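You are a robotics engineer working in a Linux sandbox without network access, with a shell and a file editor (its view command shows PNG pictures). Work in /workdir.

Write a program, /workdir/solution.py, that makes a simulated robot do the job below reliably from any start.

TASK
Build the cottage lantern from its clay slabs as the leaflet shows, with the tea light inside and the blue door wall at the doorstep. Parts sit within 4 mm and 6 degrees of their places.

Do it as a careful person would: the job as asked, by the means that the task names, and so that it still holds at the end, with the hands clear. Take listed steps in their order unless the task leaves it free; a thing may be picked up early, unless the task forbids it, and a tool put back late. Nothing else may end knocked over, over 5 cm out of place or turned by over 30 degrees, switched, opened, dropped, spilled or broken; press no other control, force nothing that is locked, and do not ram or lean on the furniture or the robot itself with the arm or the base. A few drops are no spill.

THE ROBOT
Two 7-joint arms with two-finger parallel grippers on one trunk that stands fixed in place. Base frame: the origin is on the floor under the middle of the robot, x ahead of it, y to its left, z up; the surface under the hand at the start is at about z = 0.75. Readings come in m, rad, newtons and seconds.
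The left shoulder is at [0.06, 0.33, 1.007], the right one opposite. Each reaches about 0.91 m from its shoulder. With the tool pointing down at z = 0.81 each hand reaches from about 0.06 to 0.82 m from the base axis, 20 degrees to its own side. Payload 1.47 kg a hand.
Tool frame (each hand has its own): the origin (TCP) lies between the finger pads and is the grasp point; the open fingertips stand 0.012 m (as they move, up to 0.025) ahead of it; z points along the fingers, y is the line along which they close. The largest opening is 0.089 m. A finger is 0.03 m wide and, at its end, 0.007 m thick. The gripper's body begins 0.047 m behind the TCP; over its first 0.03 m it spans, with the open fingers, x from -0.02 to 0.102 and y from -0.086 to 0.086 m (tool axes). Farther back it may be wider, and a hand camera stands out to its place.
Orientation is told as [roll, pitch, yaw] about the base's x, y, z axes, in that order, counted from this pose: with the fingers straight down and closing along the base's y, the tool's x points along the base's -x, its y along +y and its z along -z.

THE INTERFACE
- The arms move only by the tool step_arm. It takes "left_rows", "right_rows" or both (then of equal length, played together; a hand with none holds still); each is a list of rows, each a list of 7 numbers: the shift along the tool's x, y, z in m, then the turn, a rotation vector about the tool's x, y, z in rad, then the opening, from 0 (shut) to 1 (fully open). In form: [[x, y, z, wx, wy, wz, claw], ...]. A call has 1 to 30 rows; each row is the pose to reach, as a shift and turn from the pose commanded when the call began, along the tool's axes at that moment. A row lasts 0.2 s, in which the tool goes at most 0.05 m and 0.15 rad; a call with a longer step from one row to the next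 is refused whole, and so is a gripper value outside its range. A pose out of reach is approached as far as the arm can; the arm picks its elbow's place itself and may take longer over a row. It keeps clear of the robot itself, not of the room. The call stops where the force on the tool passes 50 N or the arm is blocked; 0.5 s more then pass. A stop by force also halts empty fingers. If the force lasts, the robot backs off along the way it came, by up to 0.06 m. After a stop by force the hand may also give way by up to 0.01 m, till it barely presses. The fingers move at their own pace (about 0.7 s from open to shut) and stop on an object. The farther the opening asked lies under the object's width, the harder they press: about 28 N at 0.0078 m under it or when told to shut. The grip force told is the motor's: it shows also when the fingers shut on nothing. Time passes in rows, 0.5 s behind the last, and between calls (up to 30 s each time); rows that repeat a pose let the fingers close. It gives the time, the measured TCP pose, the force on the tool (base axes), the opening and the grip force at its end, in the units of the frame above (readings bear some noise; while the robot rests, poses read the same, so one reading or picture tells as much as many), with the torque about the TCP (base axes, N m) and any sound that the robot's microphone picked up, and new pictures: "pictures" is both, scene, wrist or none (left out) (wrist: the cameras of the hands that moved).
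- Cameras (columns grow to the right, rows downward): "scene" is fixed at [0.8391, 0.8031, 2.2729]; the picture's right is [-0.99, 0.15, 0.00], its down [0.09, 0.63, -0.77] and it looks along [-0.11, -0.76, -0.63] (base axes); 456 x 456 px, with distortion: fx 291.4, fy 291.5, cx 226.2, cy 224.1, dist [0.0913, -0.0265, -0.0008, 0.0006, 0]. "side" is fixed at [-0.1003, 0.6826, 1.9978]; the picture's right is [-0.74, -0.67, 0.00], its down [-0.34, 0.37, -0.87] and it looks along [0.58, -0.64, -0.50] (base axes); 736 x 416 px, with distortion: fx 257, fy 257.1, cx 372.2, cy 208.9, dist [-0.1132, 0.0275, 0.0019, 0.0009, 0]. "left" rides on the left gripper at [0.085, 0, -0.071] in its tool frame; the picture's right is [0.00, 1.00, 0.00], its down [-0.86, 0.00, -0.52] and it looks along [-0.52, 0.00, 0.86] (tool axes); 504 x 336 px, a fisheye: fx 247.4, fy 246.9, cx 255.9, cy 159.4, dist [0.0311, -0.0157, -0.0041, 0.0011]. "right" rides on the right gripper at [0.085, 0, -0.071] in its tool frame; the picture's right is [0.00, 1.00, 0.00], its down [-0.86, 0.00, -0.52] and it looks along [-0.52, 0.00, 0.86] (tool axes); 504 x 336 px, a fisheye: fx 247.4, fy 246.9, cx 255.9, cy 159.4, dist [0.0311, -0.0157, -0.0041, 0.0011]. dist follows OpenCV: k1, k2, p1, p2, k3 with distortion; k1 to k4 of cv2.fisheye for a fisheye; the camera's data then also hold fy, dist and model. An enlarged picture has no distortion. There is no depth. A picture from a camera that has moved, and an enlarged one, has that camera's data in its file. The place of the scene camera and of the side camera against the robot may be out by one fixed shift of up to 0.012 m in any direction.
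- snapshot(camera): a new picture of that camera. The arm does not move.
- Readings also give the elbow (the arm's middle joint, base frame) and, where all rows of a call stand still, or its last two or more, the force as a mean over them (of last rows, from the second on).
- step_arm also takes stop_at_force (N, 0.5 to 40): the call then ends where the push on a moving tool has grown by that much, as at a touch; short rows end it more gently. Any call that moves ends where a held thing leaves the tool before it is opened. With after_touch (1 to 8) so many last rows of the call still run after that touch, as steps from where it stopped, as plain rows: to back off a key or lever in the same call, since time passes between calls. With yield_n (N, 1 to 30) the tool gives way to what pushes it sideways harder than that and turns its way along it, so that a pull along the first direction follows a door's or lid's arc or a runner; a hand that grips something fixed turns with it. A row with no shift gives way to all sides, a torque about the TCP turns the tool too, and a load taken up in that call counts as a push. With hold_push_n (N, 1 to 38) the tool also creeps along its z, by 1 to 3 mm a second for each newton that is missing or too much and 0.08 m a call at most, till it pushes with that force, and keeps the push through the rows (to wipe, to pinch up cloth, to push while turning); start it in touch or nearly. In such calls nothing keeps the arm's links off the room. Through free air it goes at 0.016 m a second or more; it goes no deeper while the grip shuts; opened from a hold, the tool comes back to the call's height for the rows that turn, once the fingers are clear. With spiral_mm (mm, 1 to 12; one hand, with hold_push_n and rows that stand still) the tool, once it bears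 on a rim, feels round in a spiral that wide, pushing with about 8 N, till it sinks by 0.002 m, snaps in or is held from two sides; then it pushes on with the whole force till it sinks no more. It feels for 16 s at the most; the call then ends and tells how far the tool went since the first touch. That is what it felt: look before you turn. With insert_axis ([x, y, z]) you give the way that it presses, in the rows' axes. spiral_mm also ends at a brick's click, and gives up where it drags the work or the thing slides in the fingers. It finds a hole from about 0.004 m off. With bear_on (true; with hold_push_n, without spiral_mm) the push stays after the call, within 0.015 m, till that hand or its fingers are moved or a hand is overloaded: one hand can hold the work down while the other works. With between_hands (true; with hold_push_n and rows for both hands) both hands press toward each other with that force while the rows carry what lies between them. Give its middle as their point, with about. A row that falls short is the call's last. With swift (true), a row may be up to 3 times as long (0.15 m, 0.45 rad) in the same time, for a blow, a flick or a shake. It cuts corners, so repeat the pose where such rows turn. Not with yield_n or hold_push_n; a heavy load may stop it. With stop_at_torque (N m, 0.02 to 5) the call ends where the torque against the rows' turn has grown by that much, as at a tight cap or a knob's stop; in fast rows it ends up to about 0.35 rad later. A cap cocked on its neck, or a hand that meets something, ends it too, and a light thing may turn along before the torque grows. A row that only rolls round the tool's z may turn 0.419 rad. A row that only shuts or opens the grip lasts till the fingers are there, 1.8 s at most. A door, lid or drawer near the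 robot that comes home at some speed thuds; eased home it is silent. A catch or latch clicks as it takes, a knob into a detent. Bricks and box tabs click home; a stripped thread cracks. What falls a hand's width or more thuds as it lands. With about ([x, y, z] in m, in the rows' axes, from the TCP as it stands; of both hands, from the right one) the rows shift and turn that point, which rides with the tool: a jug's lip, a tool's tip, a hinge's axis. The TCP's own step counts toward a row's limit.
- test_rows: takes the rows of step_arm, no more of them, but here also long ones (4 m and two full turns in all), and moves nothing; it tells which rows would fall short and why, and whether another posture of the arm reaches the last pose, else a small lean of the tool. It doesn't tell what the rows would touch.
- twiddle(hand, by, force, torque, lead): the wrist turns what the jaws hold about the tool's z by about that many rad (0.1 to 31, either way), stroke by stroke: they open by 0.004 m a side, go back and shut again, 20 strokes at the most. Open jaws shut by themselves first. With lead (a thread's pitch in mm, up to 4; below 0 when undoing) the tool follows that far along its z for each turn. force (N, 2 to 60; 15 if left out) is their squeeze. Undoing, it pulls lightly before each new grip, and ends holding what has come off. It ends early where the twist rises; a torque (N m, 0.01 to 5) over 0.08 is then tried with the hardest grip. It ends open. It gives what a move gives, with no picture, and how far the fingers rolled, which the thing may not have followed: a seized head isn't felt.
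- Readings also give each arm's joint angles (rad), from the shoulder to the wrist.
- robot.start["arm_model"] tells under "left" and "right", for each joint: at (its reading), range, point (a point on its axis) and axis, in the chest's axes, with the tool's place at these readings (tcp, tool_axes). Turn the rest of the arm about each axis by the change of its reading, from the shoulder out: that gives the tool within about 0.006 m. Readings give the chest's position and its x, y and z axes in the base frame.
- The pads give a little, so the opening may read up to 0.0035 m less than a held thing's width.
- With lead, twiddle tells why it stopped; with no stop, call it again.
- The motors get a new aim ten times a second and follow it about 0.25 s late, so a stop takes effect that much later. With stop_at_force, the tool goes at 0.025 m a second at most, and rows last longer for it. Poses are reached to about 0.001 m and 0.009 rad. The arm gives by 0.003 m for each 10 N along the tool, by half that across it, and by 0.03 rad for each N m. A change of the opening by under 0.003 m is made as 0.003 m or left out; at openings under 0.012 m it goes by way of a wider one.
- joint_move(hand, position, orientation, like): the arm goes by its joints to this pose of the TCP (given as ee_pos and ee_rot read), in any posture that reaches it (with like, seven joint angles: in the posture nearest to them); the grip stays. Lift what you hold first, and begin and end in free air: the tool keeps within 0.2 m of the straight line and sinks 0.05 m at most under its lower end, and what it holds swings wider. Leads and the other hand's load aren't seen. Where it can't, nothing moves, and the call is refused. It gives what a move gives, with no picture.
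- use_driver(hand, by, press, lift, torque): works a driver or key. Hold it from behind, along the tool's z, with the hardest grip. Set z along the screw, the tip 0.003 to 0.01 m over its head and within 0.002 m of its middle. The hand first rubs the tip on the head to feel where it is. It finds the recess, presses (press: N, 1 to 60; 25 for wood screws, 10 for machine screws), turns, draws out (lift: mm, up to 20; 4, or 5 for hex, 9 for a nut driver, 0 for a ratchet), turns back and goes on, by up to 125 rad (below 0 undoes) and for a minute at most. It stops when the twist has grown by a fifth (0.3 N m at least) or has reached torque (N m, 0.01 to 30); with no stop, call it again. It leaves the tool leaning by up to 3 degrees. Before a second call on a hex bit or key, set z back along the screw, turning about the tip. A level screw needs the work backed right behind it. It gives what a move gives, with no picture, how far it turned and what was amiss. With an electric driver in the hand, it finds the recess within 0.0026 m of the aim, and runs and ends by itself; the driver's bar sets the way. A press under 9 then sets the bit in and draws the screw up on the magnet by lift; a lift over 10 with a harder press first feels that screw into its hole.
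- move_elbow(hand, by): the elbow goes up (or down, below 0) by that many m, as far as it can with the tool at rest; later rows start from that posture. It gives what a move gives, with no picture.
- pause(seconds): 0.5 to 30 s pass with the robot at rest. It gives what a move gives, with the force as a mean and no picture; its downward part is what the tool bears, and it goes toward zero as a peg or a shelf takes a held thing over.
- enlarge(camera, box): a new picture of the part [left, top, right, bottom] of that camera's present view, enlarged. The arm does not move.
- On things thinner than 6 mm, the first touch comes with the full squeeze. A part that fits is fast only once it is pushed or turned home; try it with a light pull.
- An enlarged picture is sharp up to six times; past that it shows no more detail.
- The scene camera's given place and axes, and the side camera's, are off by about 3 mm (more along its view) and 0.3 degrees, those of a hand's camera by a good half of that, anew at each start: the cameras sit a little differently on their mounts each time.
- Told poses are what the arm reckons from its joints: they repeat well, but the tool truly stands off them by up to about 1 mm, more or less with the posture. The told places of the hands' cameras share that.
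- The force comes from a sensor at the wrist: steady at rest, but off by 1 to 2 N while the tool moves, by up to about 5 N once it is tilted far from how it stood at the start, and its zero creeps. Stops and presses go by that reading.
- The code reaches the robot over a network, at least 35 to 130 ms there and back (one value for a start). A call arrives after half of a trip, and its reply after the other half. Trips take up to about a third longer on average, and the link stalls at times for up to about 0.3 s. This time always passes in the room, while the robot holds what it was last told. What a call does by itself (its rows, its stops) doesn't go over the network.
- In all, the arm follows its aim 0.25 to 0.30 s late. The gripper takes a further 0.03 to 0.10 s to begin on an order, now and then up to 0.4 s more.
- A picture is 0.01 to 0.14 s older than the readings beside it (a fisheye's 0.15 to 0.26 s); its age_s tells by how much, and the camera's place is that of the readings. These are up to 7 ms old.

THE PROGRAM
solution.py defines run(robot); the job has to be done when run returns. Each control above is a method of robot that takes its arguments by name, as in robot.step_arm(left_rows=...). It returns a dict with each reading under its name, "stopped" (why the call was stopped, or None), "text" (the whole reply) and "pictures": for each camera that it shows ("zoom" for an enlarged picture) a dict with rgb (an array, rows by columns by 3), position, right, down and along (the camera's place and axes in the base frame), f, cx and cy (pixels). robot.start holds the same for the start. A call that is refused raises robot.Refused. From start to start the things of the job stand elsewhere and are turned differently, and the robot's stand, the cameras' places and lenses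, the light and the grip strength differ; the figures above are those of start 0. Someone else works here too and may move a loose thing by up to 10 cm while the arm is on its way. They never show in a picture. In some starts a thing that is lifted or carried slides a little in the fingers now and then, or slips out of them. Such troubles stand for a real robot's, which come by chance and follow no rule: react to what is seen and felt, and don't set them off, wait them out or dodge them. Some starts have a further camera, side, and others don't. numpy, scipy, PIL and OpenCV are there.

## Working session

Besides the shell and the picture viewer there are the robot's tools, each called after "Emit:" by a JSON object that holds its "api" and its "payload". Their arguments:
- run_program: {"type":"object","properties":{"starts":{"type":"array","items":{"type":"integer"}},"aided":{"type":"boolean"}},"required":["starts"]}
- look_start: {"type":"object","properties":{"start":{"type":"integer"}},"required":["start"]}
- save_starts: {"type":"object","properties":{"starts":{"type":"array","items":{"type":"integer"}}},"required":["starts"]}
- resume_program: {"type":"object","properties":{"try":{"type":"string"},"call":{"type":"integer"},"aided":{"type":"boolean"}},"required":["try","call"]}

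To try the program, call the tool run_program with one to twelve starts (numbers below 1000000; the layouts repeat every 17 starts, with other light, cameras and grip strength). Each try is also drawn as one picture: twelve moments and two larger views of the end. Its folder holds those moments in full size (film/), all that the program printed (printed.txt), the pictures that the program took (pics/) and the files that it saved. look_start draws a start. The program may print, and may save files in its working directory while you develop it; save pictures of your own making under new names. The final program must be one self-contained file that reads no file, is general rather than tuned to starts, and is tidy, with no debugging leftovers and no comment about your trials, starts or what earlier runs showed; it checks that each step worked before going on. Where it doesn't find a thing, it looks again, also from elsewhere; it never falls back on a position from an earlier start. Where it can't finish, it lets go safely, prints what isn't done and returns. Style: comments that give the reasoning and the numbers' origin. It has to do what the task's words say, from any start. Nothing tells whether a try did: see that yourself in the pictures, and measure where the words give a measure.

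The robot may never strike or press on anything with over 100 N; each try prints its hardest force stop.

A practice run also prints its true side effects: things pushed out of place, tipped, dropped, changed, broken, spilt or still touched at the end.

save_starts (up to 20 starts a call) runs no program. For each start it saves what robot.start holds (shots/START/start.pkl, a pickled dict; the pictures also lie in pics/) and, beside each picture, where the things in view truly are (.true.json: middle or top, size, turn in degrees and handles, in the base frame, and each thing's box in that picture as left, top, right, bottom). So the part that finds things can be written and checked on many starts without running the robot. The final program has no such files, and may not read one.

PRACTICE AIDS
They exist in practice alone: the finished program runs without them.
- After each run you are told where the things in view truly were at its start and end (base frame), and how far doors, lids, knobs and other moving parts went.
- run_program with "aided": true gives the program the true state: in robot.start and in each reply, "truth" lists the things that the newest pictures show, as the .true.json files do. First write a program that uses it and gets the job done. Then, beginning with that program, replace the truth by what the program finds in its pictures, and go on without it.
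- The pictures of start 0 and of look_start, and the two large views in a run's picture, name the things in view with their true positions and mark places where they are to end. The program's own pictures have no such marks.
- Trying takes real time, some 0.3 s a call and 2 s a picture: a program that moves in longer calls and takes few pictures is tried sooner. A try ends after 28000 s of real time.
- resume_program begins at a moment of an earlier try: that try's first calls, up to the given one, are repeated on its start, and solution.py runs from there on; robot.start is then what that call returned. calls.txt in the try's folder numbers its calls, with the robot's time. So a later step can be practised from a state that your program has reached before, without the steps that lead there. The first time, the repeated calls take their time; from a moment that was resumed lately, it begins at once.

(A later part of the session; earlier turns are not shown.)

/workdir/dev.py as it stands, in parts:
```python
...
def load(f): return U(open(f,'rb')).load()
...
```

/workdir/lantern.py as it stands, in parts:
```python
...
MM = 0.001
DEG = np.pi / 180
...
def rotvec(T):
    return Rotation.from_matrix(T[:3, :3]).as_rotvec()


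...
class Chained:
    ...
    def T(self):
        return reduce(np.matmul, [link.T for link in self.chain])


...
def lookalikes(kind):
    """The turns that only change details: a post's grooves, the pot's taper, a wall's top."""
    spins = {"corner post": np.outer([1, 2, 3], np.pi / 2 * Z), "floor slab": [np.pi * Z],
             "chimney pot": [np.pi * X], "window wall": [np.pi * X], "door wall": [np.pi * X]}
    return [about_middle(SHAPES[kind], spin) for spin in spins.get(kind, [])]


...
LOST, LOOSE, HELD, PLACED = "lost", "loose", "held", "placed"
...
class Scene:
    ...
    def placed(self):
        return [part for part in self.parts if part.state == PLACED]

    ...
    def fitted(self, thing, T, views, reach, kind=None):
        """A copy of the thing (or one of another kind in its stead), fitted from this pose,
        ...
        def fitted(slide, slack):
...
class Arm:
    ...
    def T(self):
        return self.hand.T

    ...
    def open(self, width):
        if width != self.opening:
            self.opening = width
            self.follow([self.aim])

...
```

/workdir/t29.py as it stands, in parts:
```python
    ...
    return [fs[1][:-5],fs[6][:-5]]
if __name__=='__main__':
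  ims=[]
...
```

```bash
cd /workdir && cat dev.py | head -60 && cat src/40_fit.py && sed -n 1,216p src/20_shapes.py | grep -n -A16 "def slab\|floor slab" | head -70
```

```text
from lantern import *
import json,glob,os
def loadpic(n):
    d=json.load(open(n+'.json'));d['rgb']=np.ascontiguousarray(cv2.imread(n+'.png')[...,::-1]);return d
def campose(d): 
    return pose(Rotation.from_matrix(np.array([d['right'],d['down'],d['along']]).T).as_matrix(),d['position'])
def overlay(view,traces,k=1,gamma=.7,label=''):
    im=(255*(view.smooth[...,::-1]/255.)**gamma).astype('u1');im=cv2.resize(im,None,fx=k,fy=k,interpolation=cv2.INTER_CUBIC)
    for t in traces:
        if t.view is not view: continue
        P,g,l=t.match(.3*MM);u=view.project(P)[0]
        for p,ll in zip(u,l):
            cv2.circle(im,(int((p[0]+.5)*k*16-8),int((p[1]+.5)*k*16-8)),16,(0,255,0) if ll>.4 else (0,0,255),-1,cv2.LINE_AA,4)
    cv2.putText(im,label,(3,14),0,.5,(255,255,0),1)
    return im
def sheet(ims,cols,out,size=None):
    if size: ims=[cv2.resize(i,None,fx=size/max(i.shape),fy=size/max(i.shape),interpolation=cv2.INTER_AREA) for i in ims]
    h=max(i.shape[0] for i in ims);w=max(i.shape[1] for i in ims)
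    ims=[np.pad(i,((0,h-i.shape[0]),(0,w-i.shape[1]),(0,0))) for i in ims]
    while len(ims)%cols: ims.append(np.zeros_like(ims[0]))
    cv2.imwrite(out,np.vstack([np.hstack(ims[i:i+cols]) for i in range(0,len(ims),cols)]))
NAMES={'green floor slab':'floor slab','battery tea light':'tea light','brown corner post':'corner post','crested roof piece':'crested roof'}
def truth_pose(t):
    kind=NAMES.get(t['name'],t['name']);sh=SHAPES[kind]
    return kind,shift(t['centre'])@turn(Z*t['yaw']*DEG)@shift(-sh.middle)
def truths(s):
    th={}
    for f in glob.glob(f'/workdir/shots/{s}/pics/*.true.json'):
        for t in json.load(open(f))['things']: th[(t['name'],tuple(t['centre']))]=t
    return list(th.values())
import pickle
def survey_pics(s):
    f=sorted(glob.glob(f'/workdir/runs/0[01][08]_start{s}/survey.pkl'))[-1]
    d=pickle.load(open(f,'rb'));return [(side,T,w,p) for k,side,T,w,p in d['pics'] if k=='survey'],d['mounts']
def ortho(view,z,xr=(.25,1.0),yr=(-.65,.55),res=.001):
    x,y=np.meshgrid(np.arange(xr[1],xr[0],-res),np.arange(yr[1],yr[0],-res),indexing='ij')
    P=np.stack([x,y,np.full_like(x,z)],-1);u=view.project(P)[0]
    return sample(np.ascontiguousarray(view.smooth[...,::-1]).astype('u1'),u),view.shows(P)

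PAL=np.array([(200,170,110),(90,110,130),(0,0,0),(0,200,0),(120,60,20),(255,0,0),(255,255,0),(0,80,255),(255,255,255),(200,0,200),(255,255,255)],'u1')[:,::-1]
def classmap(v):
    e=v.evidence;k=e[GREEN:].argmax(0)+GREEN;m=e[GREEN:].max(0)
    im=np.where((m>0)[...,None],PAL[k],np.where((e[BOARD]>0.3)[...,None],PAL[0],60)).astype('u1');return im
def survey_views(s):
    d=pickle.load(open(sorted(glob.glob(f'/workdir/runs/0[01][08]_start{s}/survey.pkl'))[-1],'rb'))
    pics,m=survey_pics(s);mounts={};vs=[]
    for sd in m:
        k,_,T,w,p=[x for x in d['pics'] if x[0]=='fingers' and x[1]==sd][0] if s else [x for x in d['pics'] if x[0]=='survey' and x[1]==sd][2]
        best=[]
        for dz in(-3,0,3):
            l=Link(m[sd],[2,2,2,.03,.03,.03]);l.T=shift(Z*dz*MM)@l.T
            B=hand_bodies(np.eye(4),w);fit(B[:2],[View(p,[l])],B[2:],reach=2*MM,cameras=True);best.append((B[0].support+B[1].support,l.T))
        mounts[sd]=Link(max(best,key=lambda b:b[0])[1],[.4,.4,.4,.15,.15,.15])
    wood={sd:wood_tone([View(p,[]) for q,_,_,p in pics if q==sd]) for sd in m}
    for sd,_,w,p in pics:
        tool=Link(campose(p)@inverse(m[sd]),[.4,.4,.4,.07,.07,.07])
        v=View(p,[tool,mounts[sd]],hand_bodies(tool,w));v.side=sd;v.wood=wood[sd];vs.append(v)
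    return vs
def draw(vs,B,out='v/a.png',cols=4,size=None,hide=True):
    ims=[]


# ------------------------------------------------------------------ fitting shapes to edges

class Link:
    """One pose in a chain of poses. slack is how far a fit may move it, as standard
    deviations along (mm) and about (degrees) its own x, y and z; without it, it stays."""

    def __init__(self, T, slack=None):
        self.reset(T, slack)

    def reset(self, T, slack=None):
        self.T, self.first = T.copy(), T.copy()
        self.slack = None if slack is None else np.array(slack) * np.repeat([MM, DEG], 3)

    def moved(self):
        change = inverse(self.first) @ self.T
        return np.r_[change[:3, 3], rotvec(change)]


class Chained:
    """Something whose pose is the product of a chain of links."""

    def __init__(self, chain):
        self.chain = [link if isinstance(link, Link) else Link(link) for link in chain]

    @property
    def T(self):
        return reduce(np.matmul, [link.T for link in self.chain])


class Body(Chained):
    def __init__(self, shape, *chain):
        super().__init__(chain)
        self.shape = shape
        self.support = 0.0   # after a fit: the share of its edges that the pictures bear out
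        self.seen = 0.0      # after a fit: the length of its edges that were in view

    @property
    def proof(self):
        """Half of: the length of edge that the pictures bear out, less the length that they don't."""
        return self.seen * (self.support - 0.5)


def hidden(points, eye, bodies):
    """Which points one of the bodies hides from the eye."""
    result = np.zeros(len(points), bool)
    ways, ranges = unit(points - eye), norm(points - eye)
    for body in bodies:
        T, shape = body.T, body.shape
        middle = apply(T, shape.middle) - eye
        near = (~result & (norm(np.cross(ways, middle)) < shape.radius)
                & (ranges > norm(middle) - shape.radius))
        if near.any():
            back = inverse(T)
            result[near] = shape.hides(apply(back, points[near]), apply(back, eye))
    return result


class Trace:
    """A body's visible edges in one view, with the picture's nearest edges across each."""

    MOST = 260   # samples: more would only repeat one another

    def __init__(self, body, view, bodies, reach):
        self.body, self.view = body, view
        shape, T, eye = body.shape, body.T, view.T[:3, 3]
        to_eye = unit(apply(inverse(T), eye) - shape.edges)
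        facing = np.array([(shape.left * to_eye).sum(1), (shape.right * to_eye).sum(1)])
        outline = facing[0] * facing[1] < 0
        bend = (shape.left * shape.right).sum(1)
        crease = (facing.min(0) > 0.05) & (bend < 0.6)
        wanted = np.where(shape.is_rim, facing[0] > 0.1, outline | crease)
        index = np.flatnonzero(wanted & view.shows(apply(T, shape.edges), 4))
        in_view, index = len(index), index[:2 * self.MOST]
        tangent = unit(np.cross(shape.left[index], shape.right[index]))
        bisector = unit(shape.left[index] + shape.right[index])
        outward = unit(np.cross(tangent, to_eye[index]))
        outward *= np.sign((outward * bisector).sum(1) + 1e-9)[:, None]
        # A rounded edge shows inside the sharp corner: go to its arc's middle, then outward.
        radius, outline = shape.rounding[index, None], outline[index]
        points = (shape.edges[index] - radius * bisector / np.sqrt((1 + bend[index, None]) / 2)
                  + radius * np.where(outline[:, None], outward, bisector))
        lifted = shape.edges[index] + 0.15 * MM * (bisector + to_eye[index])
        keep = ~hidden(apply(T, lifted), eye, bodies) & (np.abs((tangent * to_eye[index]).sum(1)) < 0.97)
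        self.length = keep.sum() * shape.edge_spacing * in_view / max(len(index), 1)
        keep = np.flatnonzero(keep)[:self.MOST]
        self.index, self.points, self.outline = index[keep], points[keep], outline[keep]
        if len(keep):
            self._search(tangent[keep], outward[keep], reach)

    def _search(self, tangent, outward, reach):
        view, T = self.view, self.body.T
        self.pixels, depth = view.project(apply(T, self.points))
        along = unit(view.project(apply(T, self.points + MM * tangent))[0] - self.pixels)
        self.across = along[:, ::-1] * [1, -1]
        out = view.project(apply(T, self.points + MM * outward))[0] - self.pixels
        self.across *= np.sign((self.across * out).sum(1) + 1e-9)[:, None]
        self.scale = depth / view.f   # metres a pixel
        span = int(np.clip(2.5 * reach / np.median(self.scale), 5, 60))
        steps = np.arange(-span - 2, span + 3)
        grid = self.pixels[:, None] + steps[None, :, None] * self.across[:, None]
        profile = sum(sample(view.smooth, grid + k * along[:, None]) for k in (-2, 0, 2)) / 3
        slope = norm(profile[:, 2:] - profile[:, :-2])
        before, here, after = slope[:, :-2], slope[:, 1:-1], slope[:, 2:]
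        # Ratios make an edge as strong in shade as in light. Hue counts double, since shadows
        # draw edges in brightness alone.
        ratio = np.log((profile[:, 3:-1] + 30) / (profile[:, 1:-3] + 30))
        step = ((2 * ratio - ratio.mean(2, keepdims=True)) ** 2).mean(2)
        strength = np.where((here > before) & (here >= after), step / (step + FAINT ** 2), 0)
        spot = steps[2:-2] + (before - after) / (2 * (before - 2 * here + after) - 1e-9)
        # Of several edges, prefer one with the body's colour inside and, at its outline, not outside.
        if view.evidence is not None:
            own = view.evidence_at(grid, self.body.shape.edge_colours[self.index, None])
            fitting = (1.5 + own[:, :-4]) * (2.5 - own[:, 4:] * self.outline[:, None]) * (strength > 0.3)
            strength *= np.where(fitting > 0, fitting / (fitting.max(1, keepdims=True) + 1e-9), 0.5)
        best = np.argsort(-strength * np.exp(-(steps[2:-2] / span) ** 2), axis=1)[:, :5]
        self.strength = np.take_along_axis(strength, best, 1)
        self.spots = np.take_along_axis(spot, best, 1)

    def match(self, width):
        """Each sample's way to its likeliest edge (m), and how sure that edge is."""
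        points = apply(self.body.T, self.points)
        offset = ((self.view.project(points)[0] - self.pixels) * self.across).sum(1)
        gaps = (self.spots - offset[:, None]) * self.scale[:, None]
        spread = np.hypot(width, 0.6 * self.scale)[:, None]
        likely = self.strength * np.exp(-0.5 * (gaps / spread) ** 2)
        best = likely.argmax(1)[:, None]
        return points, np.take_along_axis(gaps, best, 1)[:, 0], np.take_along_axis(likely, best, 1)[:, 0]

    def equations(self, width, columns):
        """Weighted rows of the linearised fit: how each free link moves each sample."""
        points, gaps, likely = self.match(width)
        camera = self.view.T
        local = apply(inverse(camera), points)
        pull = np.c_[self.across, -(self.across * local[:, :2]).sum(1) / local[:, 2]] @ camera[:3, :3].T
        rows = np.zeros((len(points), 6 * len(columns)))
        for sign, chain in ((1, self.body.chain), (-1, self.view.chain)):
            T = np.eye(4)
            for link in chain:
                T = T @ link.T
                if link in columns:
                    twist = np.cross(points - T[:3, 3], pull)
                    rows[:, columns[link]] += sign * np.c_[pull @ T[:3, :3], twist @ T[:3, :3]]
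        # Errors are alike along about 15 mm of an edge, so samples nearer than that share a vote.
        votes = min(1.0, self.length / (15 * MM) / len(points))
        error = np.hypot(np.hypot(0.1 * MM, 0.3 * self.scale), 0.3 * width)
        weight = np.sqrt(votes * np.where(self.outline, 1, 0.5) * likely / (likely + 0.15)) / error
        # Blur and glare swell or shrink a whole outline by up to 0.2 mm, which must not pass for
        # a change of distance: take out the share of the equations that such a swelling explains.
        system, swelling = np.c_[rows, gaps] * weight[:, None], weight * self.outline * 0.2 * MM
        size = swelling @ swelling + 1e-12
        system -= np.outer(swelling, swelling @ system) * (1 - (1 + size) ** -0.5) / size
        return system[:, :-1], system[:, -1]


def fit(bodies, views, others=(), reach=1.5 * MM, cameras=False):
    """Move the bodies' free links, and with cameras the views', till the edges agree.

    The others only hide. reach is about how far off the bodies may be at first; the search
    narrows from there.
    """
    items = [*bodies, *views] if cameras else bodies
    links = list(dict.fromkeys(link for item in items for link in item.chain if link.slack is not None))
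    columns = {link: slice(6 * k, 6 * k + 6) for k, link in enumerate(links)}
    prior = np.concatenate([link.slack for link in links]) ** -2.0
    for width in np.geomspace(reach, 0.35 * MM, 2 + int(reach > MM) + int(reach > 2.5 * MM)):
        traces = [Trace(body, view, [*bodies, *others, *view.hiders], width)
                  for body in bodies for view in views]
        traces = [trace for trace in traces if len(trace.points)]
        for narrowing in (1, 0.8, 0.6, 0.5):
            normal = np.diag(prior)
            right = -prior * np.concatenate([link.moved() for link in links])
            for trace in traces:
                rows, gaps = trace.equations(width * narrowing, columns)
                normal, right = normal + rows.T @ rows, right + rows.T @ gaps
            step = np.linalg.solve(normal, right)
            for link, column in columns.items():
                link.T = link.T @ shift(step[column][:3]) @ turn(step[column][3:])
    for body in bodies:
        own = [trace for trace in traces if trace.body is body]
        body.seen = sum(trace.length for trace in own)
        body.support = sum(trace.length * trace.match(0.3 * MM)[2].mean() for trace in own) / (body.seen + 1e-9)
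    return traces
116:def slab_shape():
117-    """Origin in the middle of the top face; x along the long side; the doorstep at -y."""
118-    (x0, x1), (y0, y1) = [(s - 12.3, s + 12.3) for s in SOCKET]
119-    blocks = [box(92, 73.8, (-22, -16)), box(92, y0, (-16, 0))]
120-    for side in (box(92, (y1, 73.8), (-16, 0)), box(x0, (y0, y1), (-16, 0)),
121-                 box((x1, 92), (y0, y1), (-16, 0)), box((-92, -x1), (y0, y1), (-16, 0))):
122-        blocks += [side, mirrored(side, Y)]
123-    step = (box(20, (-71.1, -50.2), (0, 4)), CREAM, 1)
124-    return Shape([(b, GREEN, 0.3) for b in blocks] + [step], [(19.9, 0, 1)], spacing=3.5)
125-
126-
127-def bevelled(x, y, z, whole):
128-    """The corners of a block that is cut from a part (whole: its ranges) with bevelled ends."""
129-    (x0, x1), (y0, y1), (z0, z1) = np.array(whole) + [BEVEL, -BEVEL]
130-    return box(x, y, np.clip(z, z0, z1)) + box(np.clip(x, x0, x1), np.clip(y, y0, y1), z)
131-
132-
--
201:    "floor slab": slab_shape(),
202-    "tea light": Shape([(lathe([(19, 0), (19, 17)], 32), CREAM, 0.7),
203-                        (lathe([(3, 17), (4.5, 24), (3.6, 29), (0.9, 36)], 12), YELLOW, 0)], spacing=1.5),
204-    "corner post": post_shape(),
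205-    "door wall": wall_shape(54, BLUE, [(-12, 12)], 0, 27),
206-    "long grey wall": wall_shape(54, GREY),
207-    "short grey wall": wall_shape(34, GREY),
208-    "window wall": wall_shape(54, CREAM, [(-35, -17), (17, 35)], 9.5, 27.5),
209-    "gable wall": gable_shape(),
210-    "ridge beam": beam_shape(),
211-    "crested roof": roof_shape([(box(18.4, 5, (48, 70.4)), RED, 2)]),
212-    "chimney roof": roof_shape([(box(11, 11, (44, 70.5)), GREY, 0.7),
213-                                (lathe([(5, 70.5), (5, 79.5), (1.5, 82.5)], 16), GREY, 0)]),
214-    "chimney pot": Shape([(lathe([(9.8, 0), (10.5, 1.0), (9.5, 24)]), YELLOW, 0)],
215-                         [(5.5, 24, 1), (5.5, 0, -1)], spacing=1.0),
216-}
```

```bash
cd /workdir && cat > t34.py <<'E'
"""how sure is the slab's way round in each survey?"""
from dev import *
import sys
from multiprocessing import Pool
def one(f):
    try: sc,views=pickle.load(open(f,'rb'))
    except Exception as e: return f+' '+repr(e)[:60]
    if sc.board is None or sc.slab.state==LOST: return None
    th=sc.slab;b=sc.fitted(th,th.T,views,3*MM)
    w=sc.fitted(th,b.T@lookalikes(th.kind)[0],views,MM)
    sco=lambda way: way.seen*(way.support-.5*b.support)*way.weight*1000
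    return f"{f[5:]} n{len(sc.placed())} stay {sco(b):.0f} ({b.seen*1000:.0f},{b.support:.2f}) flip {sco(w):.0f} ({w.seen*1000:.0f},{w.support:.2f}) d {sco(b)-sco(w):.0f} yaw {rotvec(th.T)[2]/DEG:.0f}"
if __name__=='__main__':
    with Pool(4) as p:
        for r in p.imap(one,sorted(glob.glob('runs/023_*/*stock.pkl'))):
            if r: print(r)
E
nproc; time python3 t34.py; sed -n 60,80p dev.py
```

```text
2
runs/023_start17/022stock.pkl UnpicklingError('A load persistent id instruction was encoun
runs/023_start17/052stock.pkl UnpicklingError('A load persistent id instruction was encoun
runs/023_start17/188stock.pkl UnpicklingError('A load persistent id instruction was encoun
runs/023_start17/218stock.pkl UnpicklingError('A load persistent id instruction was encoun
runs/023_start17/247stock.pkl UnpicklingError('A load persistent id instruction was encoun
runs/023_start17/352stock.pkl UnpicklingError('A load persistent id instruction was encoun
runs/023_start17/381stock.pkl UnpicklingError('A load persistent id instruction was encoun
runs/023_start17/484stock.pkl UnpicklingError('A load persistent id instruction was encoun
runs/023_start25/022stock.pkl UnpicklingError('A load persistent id instruction was encoun
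runs/023_start25/189stock.pkl UnpicklingError('A load persistent id instruction was encoun
runs/023_start25/365stock.pkl UnpicklingError('A load persistent id instruction was encoun
runs/023_start25/461stock.pkl UnpicklingError('A load persistent id instruction was encoun
runs/023_start25/512stock.pkl UnpicklingError('A load persistent id instruction was encoun
runs/023_start25/530stock.pkl UnpicklingError('A load persistent id instruction was encoun
runs/023_start25/548stock.pkl UnpicklingError('A load persistent id instruction was encoun
runs/023_start25/566stock.pkl UnpicklingError('A load persistent id instruction was encoun
runs/023_start25/584stock.pkl UnpicklingError('A load persistent id instruction was encoun
runs/023_start25/602stock.pkl UnpicklingError('A load persistent id instruction was encoun
runs/023_start25/620stock.pkl UnpicklingError('A load persistent id instruction was encoun
runs/023_start28/022stock.pkl UnpicklingError('A load persistent id instruction was encoun
runs/023_start28/188stock.pkl UnpicklingError('A load persistent id instruction was encoun
runs/023_start28/307stock.pkl UnpicklingError('A load persistent id instruction was encoun
runs/023_start28/421stock.pkl UnpicklingError('A load persistent id instruction was encoun
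runs/023_start28/506stock.pkl UnpicklingError('A load persistent id instruction was encoun
runs/023_start31/022stock.pkl UnpicklingError('A load persistent id instruction was encoun
runs/023_start31/141stock.pkl UnpicklingError('A load persistent id instruction was encoun
runs/023_start31/227stock.pkl UnpicklingError('A load persistent id instruction was encoun
runs/023_start31/251stock.pkl UnpicklingError('A load persistent id instruction was encoun
runs/023_start31/348stock.pkl UnpicklingError('A load persistent id instruction was encoun
runs/023_start31/501stock.pkl UnpicklingError('A load persistent id instruction was encoun
    ims=[]
    for v in vs:
        tr=[Trace(b,v,[*B,*v.hiders] if hide else [b],1*MM) for b in B]
        ims.append(overlay(v,[t for t in tr if len(t.points)],gamma=.9))
    sheet(ims,cols,out,size)

import io,copyreg,time,sys
np.set_printoptions(precision=2,suppress=True,linewidth=170)
ALL=dict(SHAPES,finger=FINGER,rack=RACK,palm=PALM)
class P(pickle.Pickler):
    def persistent_id(s,o):
        if isinstance(o,Shape): return next((k for k,v in ALL.items() if v is o),None)
        if getattr(o,'IS_ROBOT',0) is True: return 'robot'
    def reducer_override(s,o):
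        if isinstance(o,View):
            d=dict(o.__dict__);d['smooth']=cv2.imencode('.png',(o.smooth*256).astype('u2'))[1];d['evidence']=None
            return (mkview,(d,))
        return NotImplemented
def mkview(d):
    v=View.__new__(View);v.__dict__.update(d);v.smooth=cv2.imdecode(d['smooth'],-1).astype('f4')/256;return v
class U(pickle.Unpickler):
real	0m0.562s
user	0m0.768s
sys	0m0.084s
```

```bash
cd /workdir && sed -n 80,110p dev.py
```

```text
class U(pickle.Unpickler):
    def persistent_load(s,k): return ALL.get(k)
def dump(o,f): P(open(f,'wb')).dump(o)
def load(f): return U(open(f,'rb')).load()
def short(k): return k.replace(' wall','').replace('corner ','').replace('ridge ','').replace('floor ','')
def report(scene,tr,lim=3):
    """errors of the loose things against truth records"""
    out=[];E=[]
    for t in (scene.slab,*scene.parts):
        if t.state==LOST: out.append(short(t.kind)+':LOST');continue
        c=apply(t.T,t.shape.middle);d=[(norm(c-x['centre']),x) for x in tr if NAMES.get(x['name'],x['name'])==t.kind]
        tilt=np.arccos(np.clip(t.T[2,2],-1,1))/DEG
        if not d or (t.kind=='crested roof' and min(x[0] for x in d)>.05):
            out.append(f"{short(t.kind)}@{(c*1000).round().astype(int)}t{tilt:.0f}");continue
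        e,x=min(d,key=lambda x:x[0]);E.append(e*1000)
        a=difference(t.kind,t.T,truth_pose(x)[1])[1]/DEG if not x['tilt'] else abs(tilt-x['tilt'])
        if e*1000>lim or a>5: out.append(f"{short(t.kind)}:err{e*1000:.0f}/{a:.0f}d")
    return f"med {np.median(E):.1f} "+' '.join(out)
class FakeRobot:
    IS_ROBOT=True
    def __init__(s,k): s.start=pickle.load(open(f'/workdir/shots/{k}/start.pkl','rb'))
```

```bash
cd /workdir && sed -i "s/sc,views=pickle.load(open(f,'rb'))/sc,views=load(f)/; s/    th=sc.slab;b=/    [sc.read(v) for v in views];th=sc.slab;b=/; s/Pool(4)/Pool(2)/" t34.py && time python3 t34.py
```

```text
023_start17/052stock.pkl n0 stay 2266 (8085,0.62) flip 1990 (8064,0.59) d 277 yaw -90
023_start17/188stock.pkl n5 stay 1357 (6314,0.50) flip 1108 (6239,0.45) d 249 yaw -90
023_start17/218stock.pkl n5 stay 1325 (6540,0.47) flip 1099 (6522,0.43) d 226 yaw -90
023_start17/247stock.pkl n5 stay 1407 (6466,0.50) flip 1158 (6310,0.46) d 249 yaw -90
023_start17/352stock.pkl n8 stay 1202 (5662,0.50) flip 1162 (5755,0.49) d 39 yaw -91
023_start17/381stock.pkl n8 stay 1195 (5820,0.49) flip 1029 (5847,0.45) d 166 yaw -90
023_start17/484stock.pkl n11 stay 1215 (5350,0.55) flip 965 (5088,0.50) d 250 yaw -90
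023_start25/189stock.pkl n6 stay 1026 (5341,0.45) flip 824 (5527,0.40) d 202 yaw -90
023_start25/365stock.pkl n13 stay 892 (5321,0.42) flip 774 (4901,0.41) d 118 yaw -90
023_start25/461stock.pkl n16 stay 764 (4321,0.48) flip 660 (3978,0.46) d 105 yaw -90
023_start25/512stock.pkl n17 stay 483 (3790,0.38) flip 454 (3352,0.39) d 29 yaw -90
023_start25/530stock.pkl n17 stay 760 (4574,0.47) flip 677 (4094,0.47) d 83 yaw -90
023_start25/548stock.pkl n17 stay 636 (4000,0.46) flip 563 (3648,0.46) d 73 yaw -90
023_start25/566stock.pkl n17 stay 674 (4288,0.45) flip 656 (3916,0.47) d 18 yaw -90
023_start25/584stock.pkl n17 stay 502 (3858,0.38) flip 535 (3503,0.41) d -33 yaw -90
023_start25/602stock.pkl n17 stay 546 (3335,0.49) flip 544 (3720,0.46) d 1 yaw 90
023_start25/620stock.pkl n17 stay 499 (3746,0.38) flip 529 (4162,0.37) d -30 yaw 90
023_start28/188stock.pkl n5 stay 1518 (6413,0.54) flip 1306 (6410,0.51) d 213 yaw -90
023_start28/307stock.pkl n9 stay 1143 (5785,0.47) flip 1058 (5799,0.45) d 85 yaw -90
023_start28/421stock.pkl n13 stay 1093 (4881,0.55) flip 931 (4827,0.51) d 162 yaw -90
023_start28/506stock.pkl n16 stay 721 (4432,0.44) flip 694 (4394,0.43) d 27 yaw -90
023_start31/141stock.pkl n5 stay 1639 (6267,0.60) flip 1408 (6290,0.56) d 230 yaw -90
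023_start31/227stock.pkl n8 stay 1308 (6036,0.51) flip 1198 (5831,0.50) d 110 yaw -90
023_start31/251stock.pkl n8 stay 1535 (5971,0.61) flip 1385 (5899,0.58) d 150 yaw -90
023_start31/348stock.pkl n11 stay 1343 (5581,0.58) flip 1042 (5487,0.52) d 300 yaw -90
023_start31/501stock.pkl n17 stay 707 (4138,0.49) flip 721 (3865,0.51) d -14 yaw -90
real	0m35.339s
user	1m8.322s
sys	0m0.702s
```

```bash
cd /workdir && cat src/10_geometry.py src/20_shapes.py src/30_views.py
```

```text
import copy
import itertools
from collections import namedtuple
from functools import cached_property, lru_cache, reduce

import cv2
import numpy as np
from scipy.spatial import ConvexHull
from scipy.spatial.transform import Rotation

MM = 0.001
DEG = np.pi / 180
X, Y, Z = np.eye(3)


# ------------------------------------------------------------------ poses (4 x 4, metres)

def pose(axes=np.eye(3), place=(0, 0, 0)):
    T = np.eye(4)
    T[:3, :3], T[:3, 3] = axes, place
    return T


def shift(vector):
    return pose(place=vector)


def turn(vector):
    return pose(cv2.Rodrigues(np.asarray(vector, float))[0])


def inverse(T):
    return pose(T[:3, :3].T, -T[:3, :3].T @ T[:3, 3])


def apply(T, points):
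    return points @ T[:3, :3].T + T[:3, 3]


def rotvec(T):
    return Rotation.from_matrix(T[:3, :3]).as_rotvec()


def norm(v):
    return np.linalg.norm(v, axis=-1)


def unit(v):
    return v / np.maximum(norm(v), 1e-12)[..., None]


def offset(a, b):
    """How far two poses are apart (m) and turned against each other (rad)."""
    change = inverse(a) @ b
    return norm(change[:3, 3]), norm(rotvec(change))


def level(angle):
    return np.array([np.cos(angle), np.sin(angle), 0.0])


def frame(z, x, place=(0, 0, 0)):
    """The pose with this z axis whose x axis is as near to x as it can be."""
    z = unit(z)
    x = unit(x - z * (x @ z))
    return pose(np.column_stack([x, np.cross(z, x), z]), place)


# ------------------------------------------------------------------ shapes

COLOURS = BOARD, TABLE, DARK, GREEN, BROWN, RED, YELLOW, BLUE, CREAM, GREY = range(10)


class Shape:
    """A union of convex pieces, each given as (corners in mm, colour, edge radius in mm);
    a radius of -1 marks a piece that hides and obstructs, but is not looked for.

    It keeps the pieces' planes (to tell what hides what), samples of the surface (for colour
    and clearance) and samples of the edges (to fit pictures). rims are the round holes' edges,
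    as (radius, height, facing up or down), which convex pieces cannot give.
    """

    def __init__(self, pieces, rims=(), spacing=2.0):
        hulls = [ConvexHull(np.array(corners, float) * MM) for corners, _, _ in pieces]
        planes = [np.unique(hull.equations.round(6) + 0.0, axis=0) for hull in hulls]
        self.planes = np.vstack(planes)
        self.first_plane = np.cumsum([0] + [len(p) for p in planes[:-1]])
        self.pieces = [(hull.points[hull.vertices], colour) for hull, (_, colour, _) in zip(hulls, pieces)]
        self.corners = np.vstack([corners for corners, _ in self.pieces])
        self.hull = self.corners[ConvexHull(self.corners).vertices]
        self.middle = (self.corners.min(0) + self.corners.max(0)) / 2
        self.radius = norm(self.corners - self.middle).max()
        self.bounds = np.transpose([self.corners.min(0), self.corners.max(0)])
        self.colour = pieces[0][1]
        self._sample_edges(hulls, pieces, rims, 0.75 * spacing * MM)
        self._sample_faces(hulls, pieces, spacing * MM)

    def contains(self, points):
        outside = points @ self.planes[:, :3].T + self.planes[:, 3]
        return (np.maximum.reduceat(outside, self.first_plane, axis=1) < 1e-6).any(1)

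    def hides(self, points, eye):
        """Which points have a piece between them and the eye (all in the shape's axes)."""
        at_point = points @ self.planes[:, :3].T + self.planes[:, 3]
        at_eye = self.planes[:, :3] @ eye + self.planes[:, 3]
        crossing = at_point / (at_point - at_eye + 1e-12)
        enter = np.maximum.reduceat(np.where(at_point > 0, np.where(at_eye > 0, 2, crossing), 0),
                                    self.first_plane, axis=1)
        leave = np.minimum.reduceat(np.where(at_eye > 0, crossing, 1), self.first_plane, axis=1)
        eye_outside = np.maximum.reduceat(at_eye, self.first_plane) > 0
        return ((enter < leave) & eye_outside).any(1)

    def _sample_faces(self, hulls, pieces, spacing):
        """Points from a low-discrepancy sequence: the first so many are evenly spread, too."""
        triangles = np.vstack([hull.points[hull.simplices] for hull in hulls])
        normals = np.vstack([hull.equations[:, :3] for hull in hulls])
        colours, radii = np.repeat([piece[1:] for piece in pieces], [len(h.simplices) for h in hulls], axis=0).T
        a, b, c = triangles.transpose(1, 0, 2)
        areas = norm(np.cross(b - a, c - a)) / 2
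        count = np.arange(1, areas.sum() / spacing ** 2)
        along, across = np.outer([0.7548776662, 0.5698402910], count) % 1
        owner = np.searchsorted(np.cumsum(areas), along * areas.sum())
        out = np.sqrt((np.cumsum(areas)[owner] - along * areas.sum()) / areas[owner])
        points = a[owner] + out[:, None] * ((b - a)[owner] + across[:, None] * (c - b)[owner])
        keep = ~self.contains(points + 0.1 * MM * normals[owner])
        self.cloud = np.vstack([self.corners, points[keep][:keep.sum() // 4], self.edges[::3]])
        keep &= radii[owner] >= 0
        self.points, self.normals = points[keep], normals[owner[keep]]
        self.colours = colours[owner[keep]].astype(int)

    def _sample_edges(self, hulls, pieces, rims, spacing):
        rows = []
        for hull, (_, colour, radius) in zip(hulls, pieces):
            for face, neighbours in enumerate(hull.neighbors):
                for opposite, other in enumerate(neighbours):
                    n1, n2 = hull.equations[face, :3], hull.equations[other, :3]
                    if other < face or n1 @ n2 > 0.9999:
                        continue
                    a, b = hull.points[np.delete(hull.simplices[face], opposite)]
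                    count = max(1, round(norm(b - a) / spacing))
                    rows += [[*(a + (b - a) * (k + 0.5) / count), *n1, *n2, radius * MM, colour]
                             for k in range(count)]
        rows = np.array(rows)
        at, n1, n2 = rows[:, :3], rows[:, 3:6], rows[:, 6:9]
        # Where a neighbouring piece carries a face on, the seam is no edge.
        for way in (n1 + n2, n1 - n2, n2 - n1):
            rows[self.contains(at + 0.2 * MM * unit(way) + 0.02 * MM * np.cross(n1, n2)), 9] = -1
        rows = rows[rows[:, 9] >= 0]
        solid = len(rows)
        for radius, height, facing in rims:
            for angle in np.arange(0, 2 * np.pi, spacing / (radius * MM)):
                point = (radius * level(angle) + height * Z) * MM
                rows = np.vstack([rows, [*point, *(facing * Z), *-level(angle), 0, self.colour]])
        order = np.random.default_rng(0).permutation(len(rows))
        rows, self.is_rim = rows[order], order >= solid
        self.edges, self.left, self.right = rows[:, :3], rows[:, 3:6], rows[:, 6:9]
        self.rounding, self.edge_colours, self.edge_spacing = rows[:, 9], rows[:, 10].astype(int), spacing


def box(x, y, z):
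    """Corners of a box; a single number is a half width about zero."""
    return list(itertools.product(*[(-s, s) if np.isscalar(s) else s for s in (x, y, z)]))


def lathe(profile, sides=24):
    return [radius * level(2 * np.pi * k / sides) + height * Z
            for radius, height in profile for k in range(sides)]


def along_x(outline, half):
    return [(x, y, z) for y, z in outline for x in (-half, half)]


def along_y(outline, half):
    return [(x, y, z) for x, z in outline for y in (-half, half)]


def mirrored(corners, axis):
    return np.array(corners, float) * (1 - 2 * axis)


def slab_shape():
    """Origin in the middle of the top face; x along the long side; the doorstep at -y."""
    (x0, x1), (y0, y1) = [(s - 12.3, s + 12.3) for s in SOCKET]
    blocks = [box(92, 73.8, (-22, -16)), box(92, y0, (-16, 0))]
    for side in (box(92, (y1, 73.8), (-16, 0)), box(x0, (y0, y1), (-16, 0)),
                 box((x1, 92), (y0, y1), (-16, 0)), box((-92, -x1), (y0, y1), (-16, 0))):
        blocks += [side, mirrored(side, Y)]
    step = (box(20, (-71.1, -50.2), (0, 4)), CREAM, 1)
    return Shape([(b, GREEN, 0.3) for b in blocks] + [step], [(19.9, 0, 1)], spacing=3.5)


def bevelled(x, y, z, whole):
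    """The corners of a block that is cut from a part (whole: its ranges) with bevelled ends."""
    (x0, x1), (y0, y1), (z0, z1) = np.array(whole) + [BEVEL, -BEVEL]
    return box(x, y, np.clip(z, z0, z1)) + box(np.clip(x, x0, x1), np.clip(y, y0, y1), z)


def post_shape():
    """Origin in the middle; the grooves are in the faces at -x and -y."""
    whole = [(-12, 12), (-12, 12), (-46, 46)]
    strips = [((-7.5, 12), (-7.5, 12)), ((-12, -7.5), (4.6, 12)), ((4.6, 12), (-12, -7.5)),
              ((-12, -4.6), (-12, -7.5)), ((-12, -7.5), (-7.5, -4.6))]
    return Shape([(bevelled(x, y, whole[2], whole), BROWN, 0.5) for x, y in strips])


def wall_shape(half, colour, openings=(), sill=0, lintel=0, top=38, crown=()):
    """Origin in the middle of the foot; x along the wall. openings are ranges of x."""
    whole = [(-half, half), (-4, 4), (0, 100 if crown else top)]
    ends = [-half, *itertools.chain(*openings), half] if openings else []
    blocks = [(whole[0], (lintel, top))] + [(whole[0], (0, sill))] * (sill > 0)
    blocks += [(pier, (sill, lintel)) for pier in zip(ends[::2], ends[1::2])]
    blocks = [bevelled(x, whole[1], z, whole) for x, z in blocks] + list(crown)
    return Shape([(b, colour, 0.3) for b in blocks])


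def gable_shape():
    horn = along_y([(7.5, 58), (24.2, 58), (7.5, 71)], 4)
    shoulders = along_y([(-34, 50.4), (34, 50.4), (24.2, 58), (-24.2, 58)], 4)
    return wall_shape(34, CREAM, [(-9, 9)], 9.5, 27.5, 50.4, [shoulders, horn, mirrored(horn, X)])


def beam_shape():
    """Origin in the middle of the keel's underside; x along the beam; a finial on each end."""
    body = along_x([(-7, 5.6), (7, 5.6), (7, 18.4), (0, 22.9), (-7, 18.4)], 91)
    keel = box(57.5, 6, (3, 5.6)) + box(55, 4, (0, 1))
    finial = box((83.3, 90.7), 6.6, (18.4, 30)) + box((86.3, 90.7), 3.8, (35, 35.7))
    return Shape([(b, BROWN, 0.5) for b in (body, keel, finial, mirrored(finial, X))])


def roof_shape(handle):
    """Origin between the eaves' undersides; x along the ridge."""
    slope = along_x([(0, 44.5), (64.2, 0), (67.8, 5.6), (0, 52.6)], 26.8)
    return Shape([(slope, RED, 0.3), (mirrored(slope, Y), RED, 0.3)] + handle, spacing=2.5)


def leaflet_shape():
    """Origin in the middle of its lower edge; it leans 30 degrees back, toward +x, on a foot."""
    sheet = along_y([(0, 0), (0, 3), (152, 267), (154, 265)], 210)
    return Shape([(sheet, CREAM, 0), (box((3, 170), 210, (0, 3)), CREAM, -1)], spacing=6)


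def finger_shape():
    """Origin in the middle of the pad's tip; y leads away from the other finger."""
    def plate(half, y, z):
        arc = [(half - 5 + 5 * np.cos(a), 5 * np.sin(a) - 5) for a in np.linspace(0, np.pi / 2, 4)]
        return [(side * x, at, height) for x, drop in arc for side in (1, -1) for at in y
                for height in (z[0], z[1] + drop)]
    links = [box(8.5, (7, 12), (-41, -10)), box(15, (2, 18), (-52, -41)), box(15, (0, 30), (-70, -52))]
    return Shape([(plate(15.4, (0, 1.8), (-39, -0.7)), DARK, 0.5), (plate(16, (1.8, 7), (-41, 0)), DARK, 0.3),
                  *[(link, DARK, -1) for link in links]], spacing=1.5)


def tip(width):
    """How far the pads' tips stand ahead of the TCP: they swing on links 55 mm long."""
    return (25.2 - 55 + np.sqrt(55 ** 2 - (width / MM / 2 - 9) ** 2)) * MM


BEVEL = 1.5         # mm taken off the edges round the ends of posts and walls
SOCKET = (62, 42)   # mm from the slab's middle to a socket's, along and across
FINGER = finger_shape()
RACK = Shape([(box(28.5, y, (0, 6)), BOARD, 0) for y in ((-10.5, -4.5), (4.5, 10.5))])
PALM = Shape([(box((-25, 35), 53, (-85, -46)), CREAM, 0)], spacing=20)
SHAPES = {
    "board": Shape([(box(160, 400, (0, 10)), BOARD, 0.5)], spacing=8),
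    "leaflet": leaflet_shape(),
    "floor slab": slab_shape(),
    "tea light": Shape([(lathe([(19, 0), (19, 17)], 32), CREAM, 0.7),
                        (lathe([(3, 17), (4.5, 24), (3.6, 29), (0.9, 36)], 12), YELLOW, 0)], spacing=1.5),
    "corner post": post_shape(),
    "door wall": wall_shape(54, BLUE, [(-12, 12)], 0, 27),
    "long grey wall": wall_shape(54, GREY),
    "short grey wall": wall_shape(34, GREY),
    "window wall": wall_shape(54, CREAM, [(-35, -17), (17, 35)], 9.5, 27.5),
    "gable wall": gable_shape(),
    "ridge beam": beam_shape(),
    "crested roof": roof_shape([(box(18.4, 5, (48, 70.4)), RED, 2)]),
    "chimney roof": roof_shape([(box(11, 11, (44, 70.5)), GREY, 0.7),
                                (lathe([(5, 70.5), (5, 79.5), (1.5, 82.5)], 16), GREY, 0)]),
    "chimney pot": Shape([(lathe([(9.8, 0), (10.5, 1.0), (9.5, 24)]), YELLOW, 0)],
                         [(5.5, 24, 1), (5.5, 0, -1)], spacing=1.0),
}


# ------------------------------------------------------------------ pictures and colours

FAINT = 0.05   # a step in tone (log brightness over two pixels) that is only just an edge

# Each material's tone in light and in shade, less the wooden board's. Taking the board as
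# the zero removes a camera's colour cast. A tone is (log red/green, log green/blue, log brightness).
# The last number widens the spread for colours that have no near neighbour.
TONES = [
    (BOARD, (.00, .00, .15), (.02, .04, -.70), 1.2), (BOARD, (0, 0, 0), (-.05, -.09, .15), 1),
    (TABLE, (-.29, -.39, .10), (-.30, -.38, -.80), 1), (DARK, (-.20, -.30, -1.1), (-.20, -.30, -2.5), 2),
    (GREEN, (-.35, .00, .20), (-.28, .17, -1.1), 2.5), (BLUE, (-.64, -.50, .10), (-.59, -.43, -1.0), 3),
    (BROWN, (.06, -.16, -.10), (.08, -.09, -1.4), 1.8), (RED, (.25, -.08, .00), (.40, -.03, -1.0), 2),
    (YELLOW, (-.18, .14, .25), (.18, .80, -1.3), 3),
    (CREAM, (-.21, -.34, .45), (-.12, -.20, .10), 1.2), (CREAM, (-.13, -.22, .10), (-.06, -.13, -.45), 1.2),
    (GREY, (-.25, -.40, .25), (-.24, -.38, -.40), 1.1), (GREY, (-.21, -.34, -.10), (-.15, -.28, -.60), 1.2),
    # In the house's shade the light comes from the green slab.
    (GREY, (-.28, -.34, -.55), (-.31, -.23, -1.3), 1.4), (CREAM, (-.17, -.18, -.10), (-.30, -.13, -.75), 1.4),
]
TONE_SPREAD = np.float32([0.02, 0.035, 0.15])


def tones(rgb):
    logs = np.log(rgb + np.float32(8))   # the 8 keeps the grain of black parts from counting
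    return logs @ np.float32([[1, 0, 1 / 3], [-1, 1, 1 / 3], [0, -1, 1 / 3]])


def wood_tone(views):
    """The board's tone in one camera: the commonest among the warm, middling bright pixels."""
    found = np.vstack([tones(view.smooth[::4, ::4]).reshape(-1, 3) for view in views])
    middle = np.array([0.23, 0.36, 5.13])
    for spread in (6, 3, 2):
        near = (np.abs(found - middle) < spread * TONE_SPREAD).all(1)
        if near.any():
            middle = np.median(found[near], axis=0)
    return np.float32(middle)


def sample(image, pixels):
    """The image's values at these (column, row) places, given as a 2-d array of places."""
    return cv2.remap(image, pixels.astype(np.float32), None, cv2.INTER_LINEAR,
                     borderMode=cv2.BORDER_REPLICATE)
```

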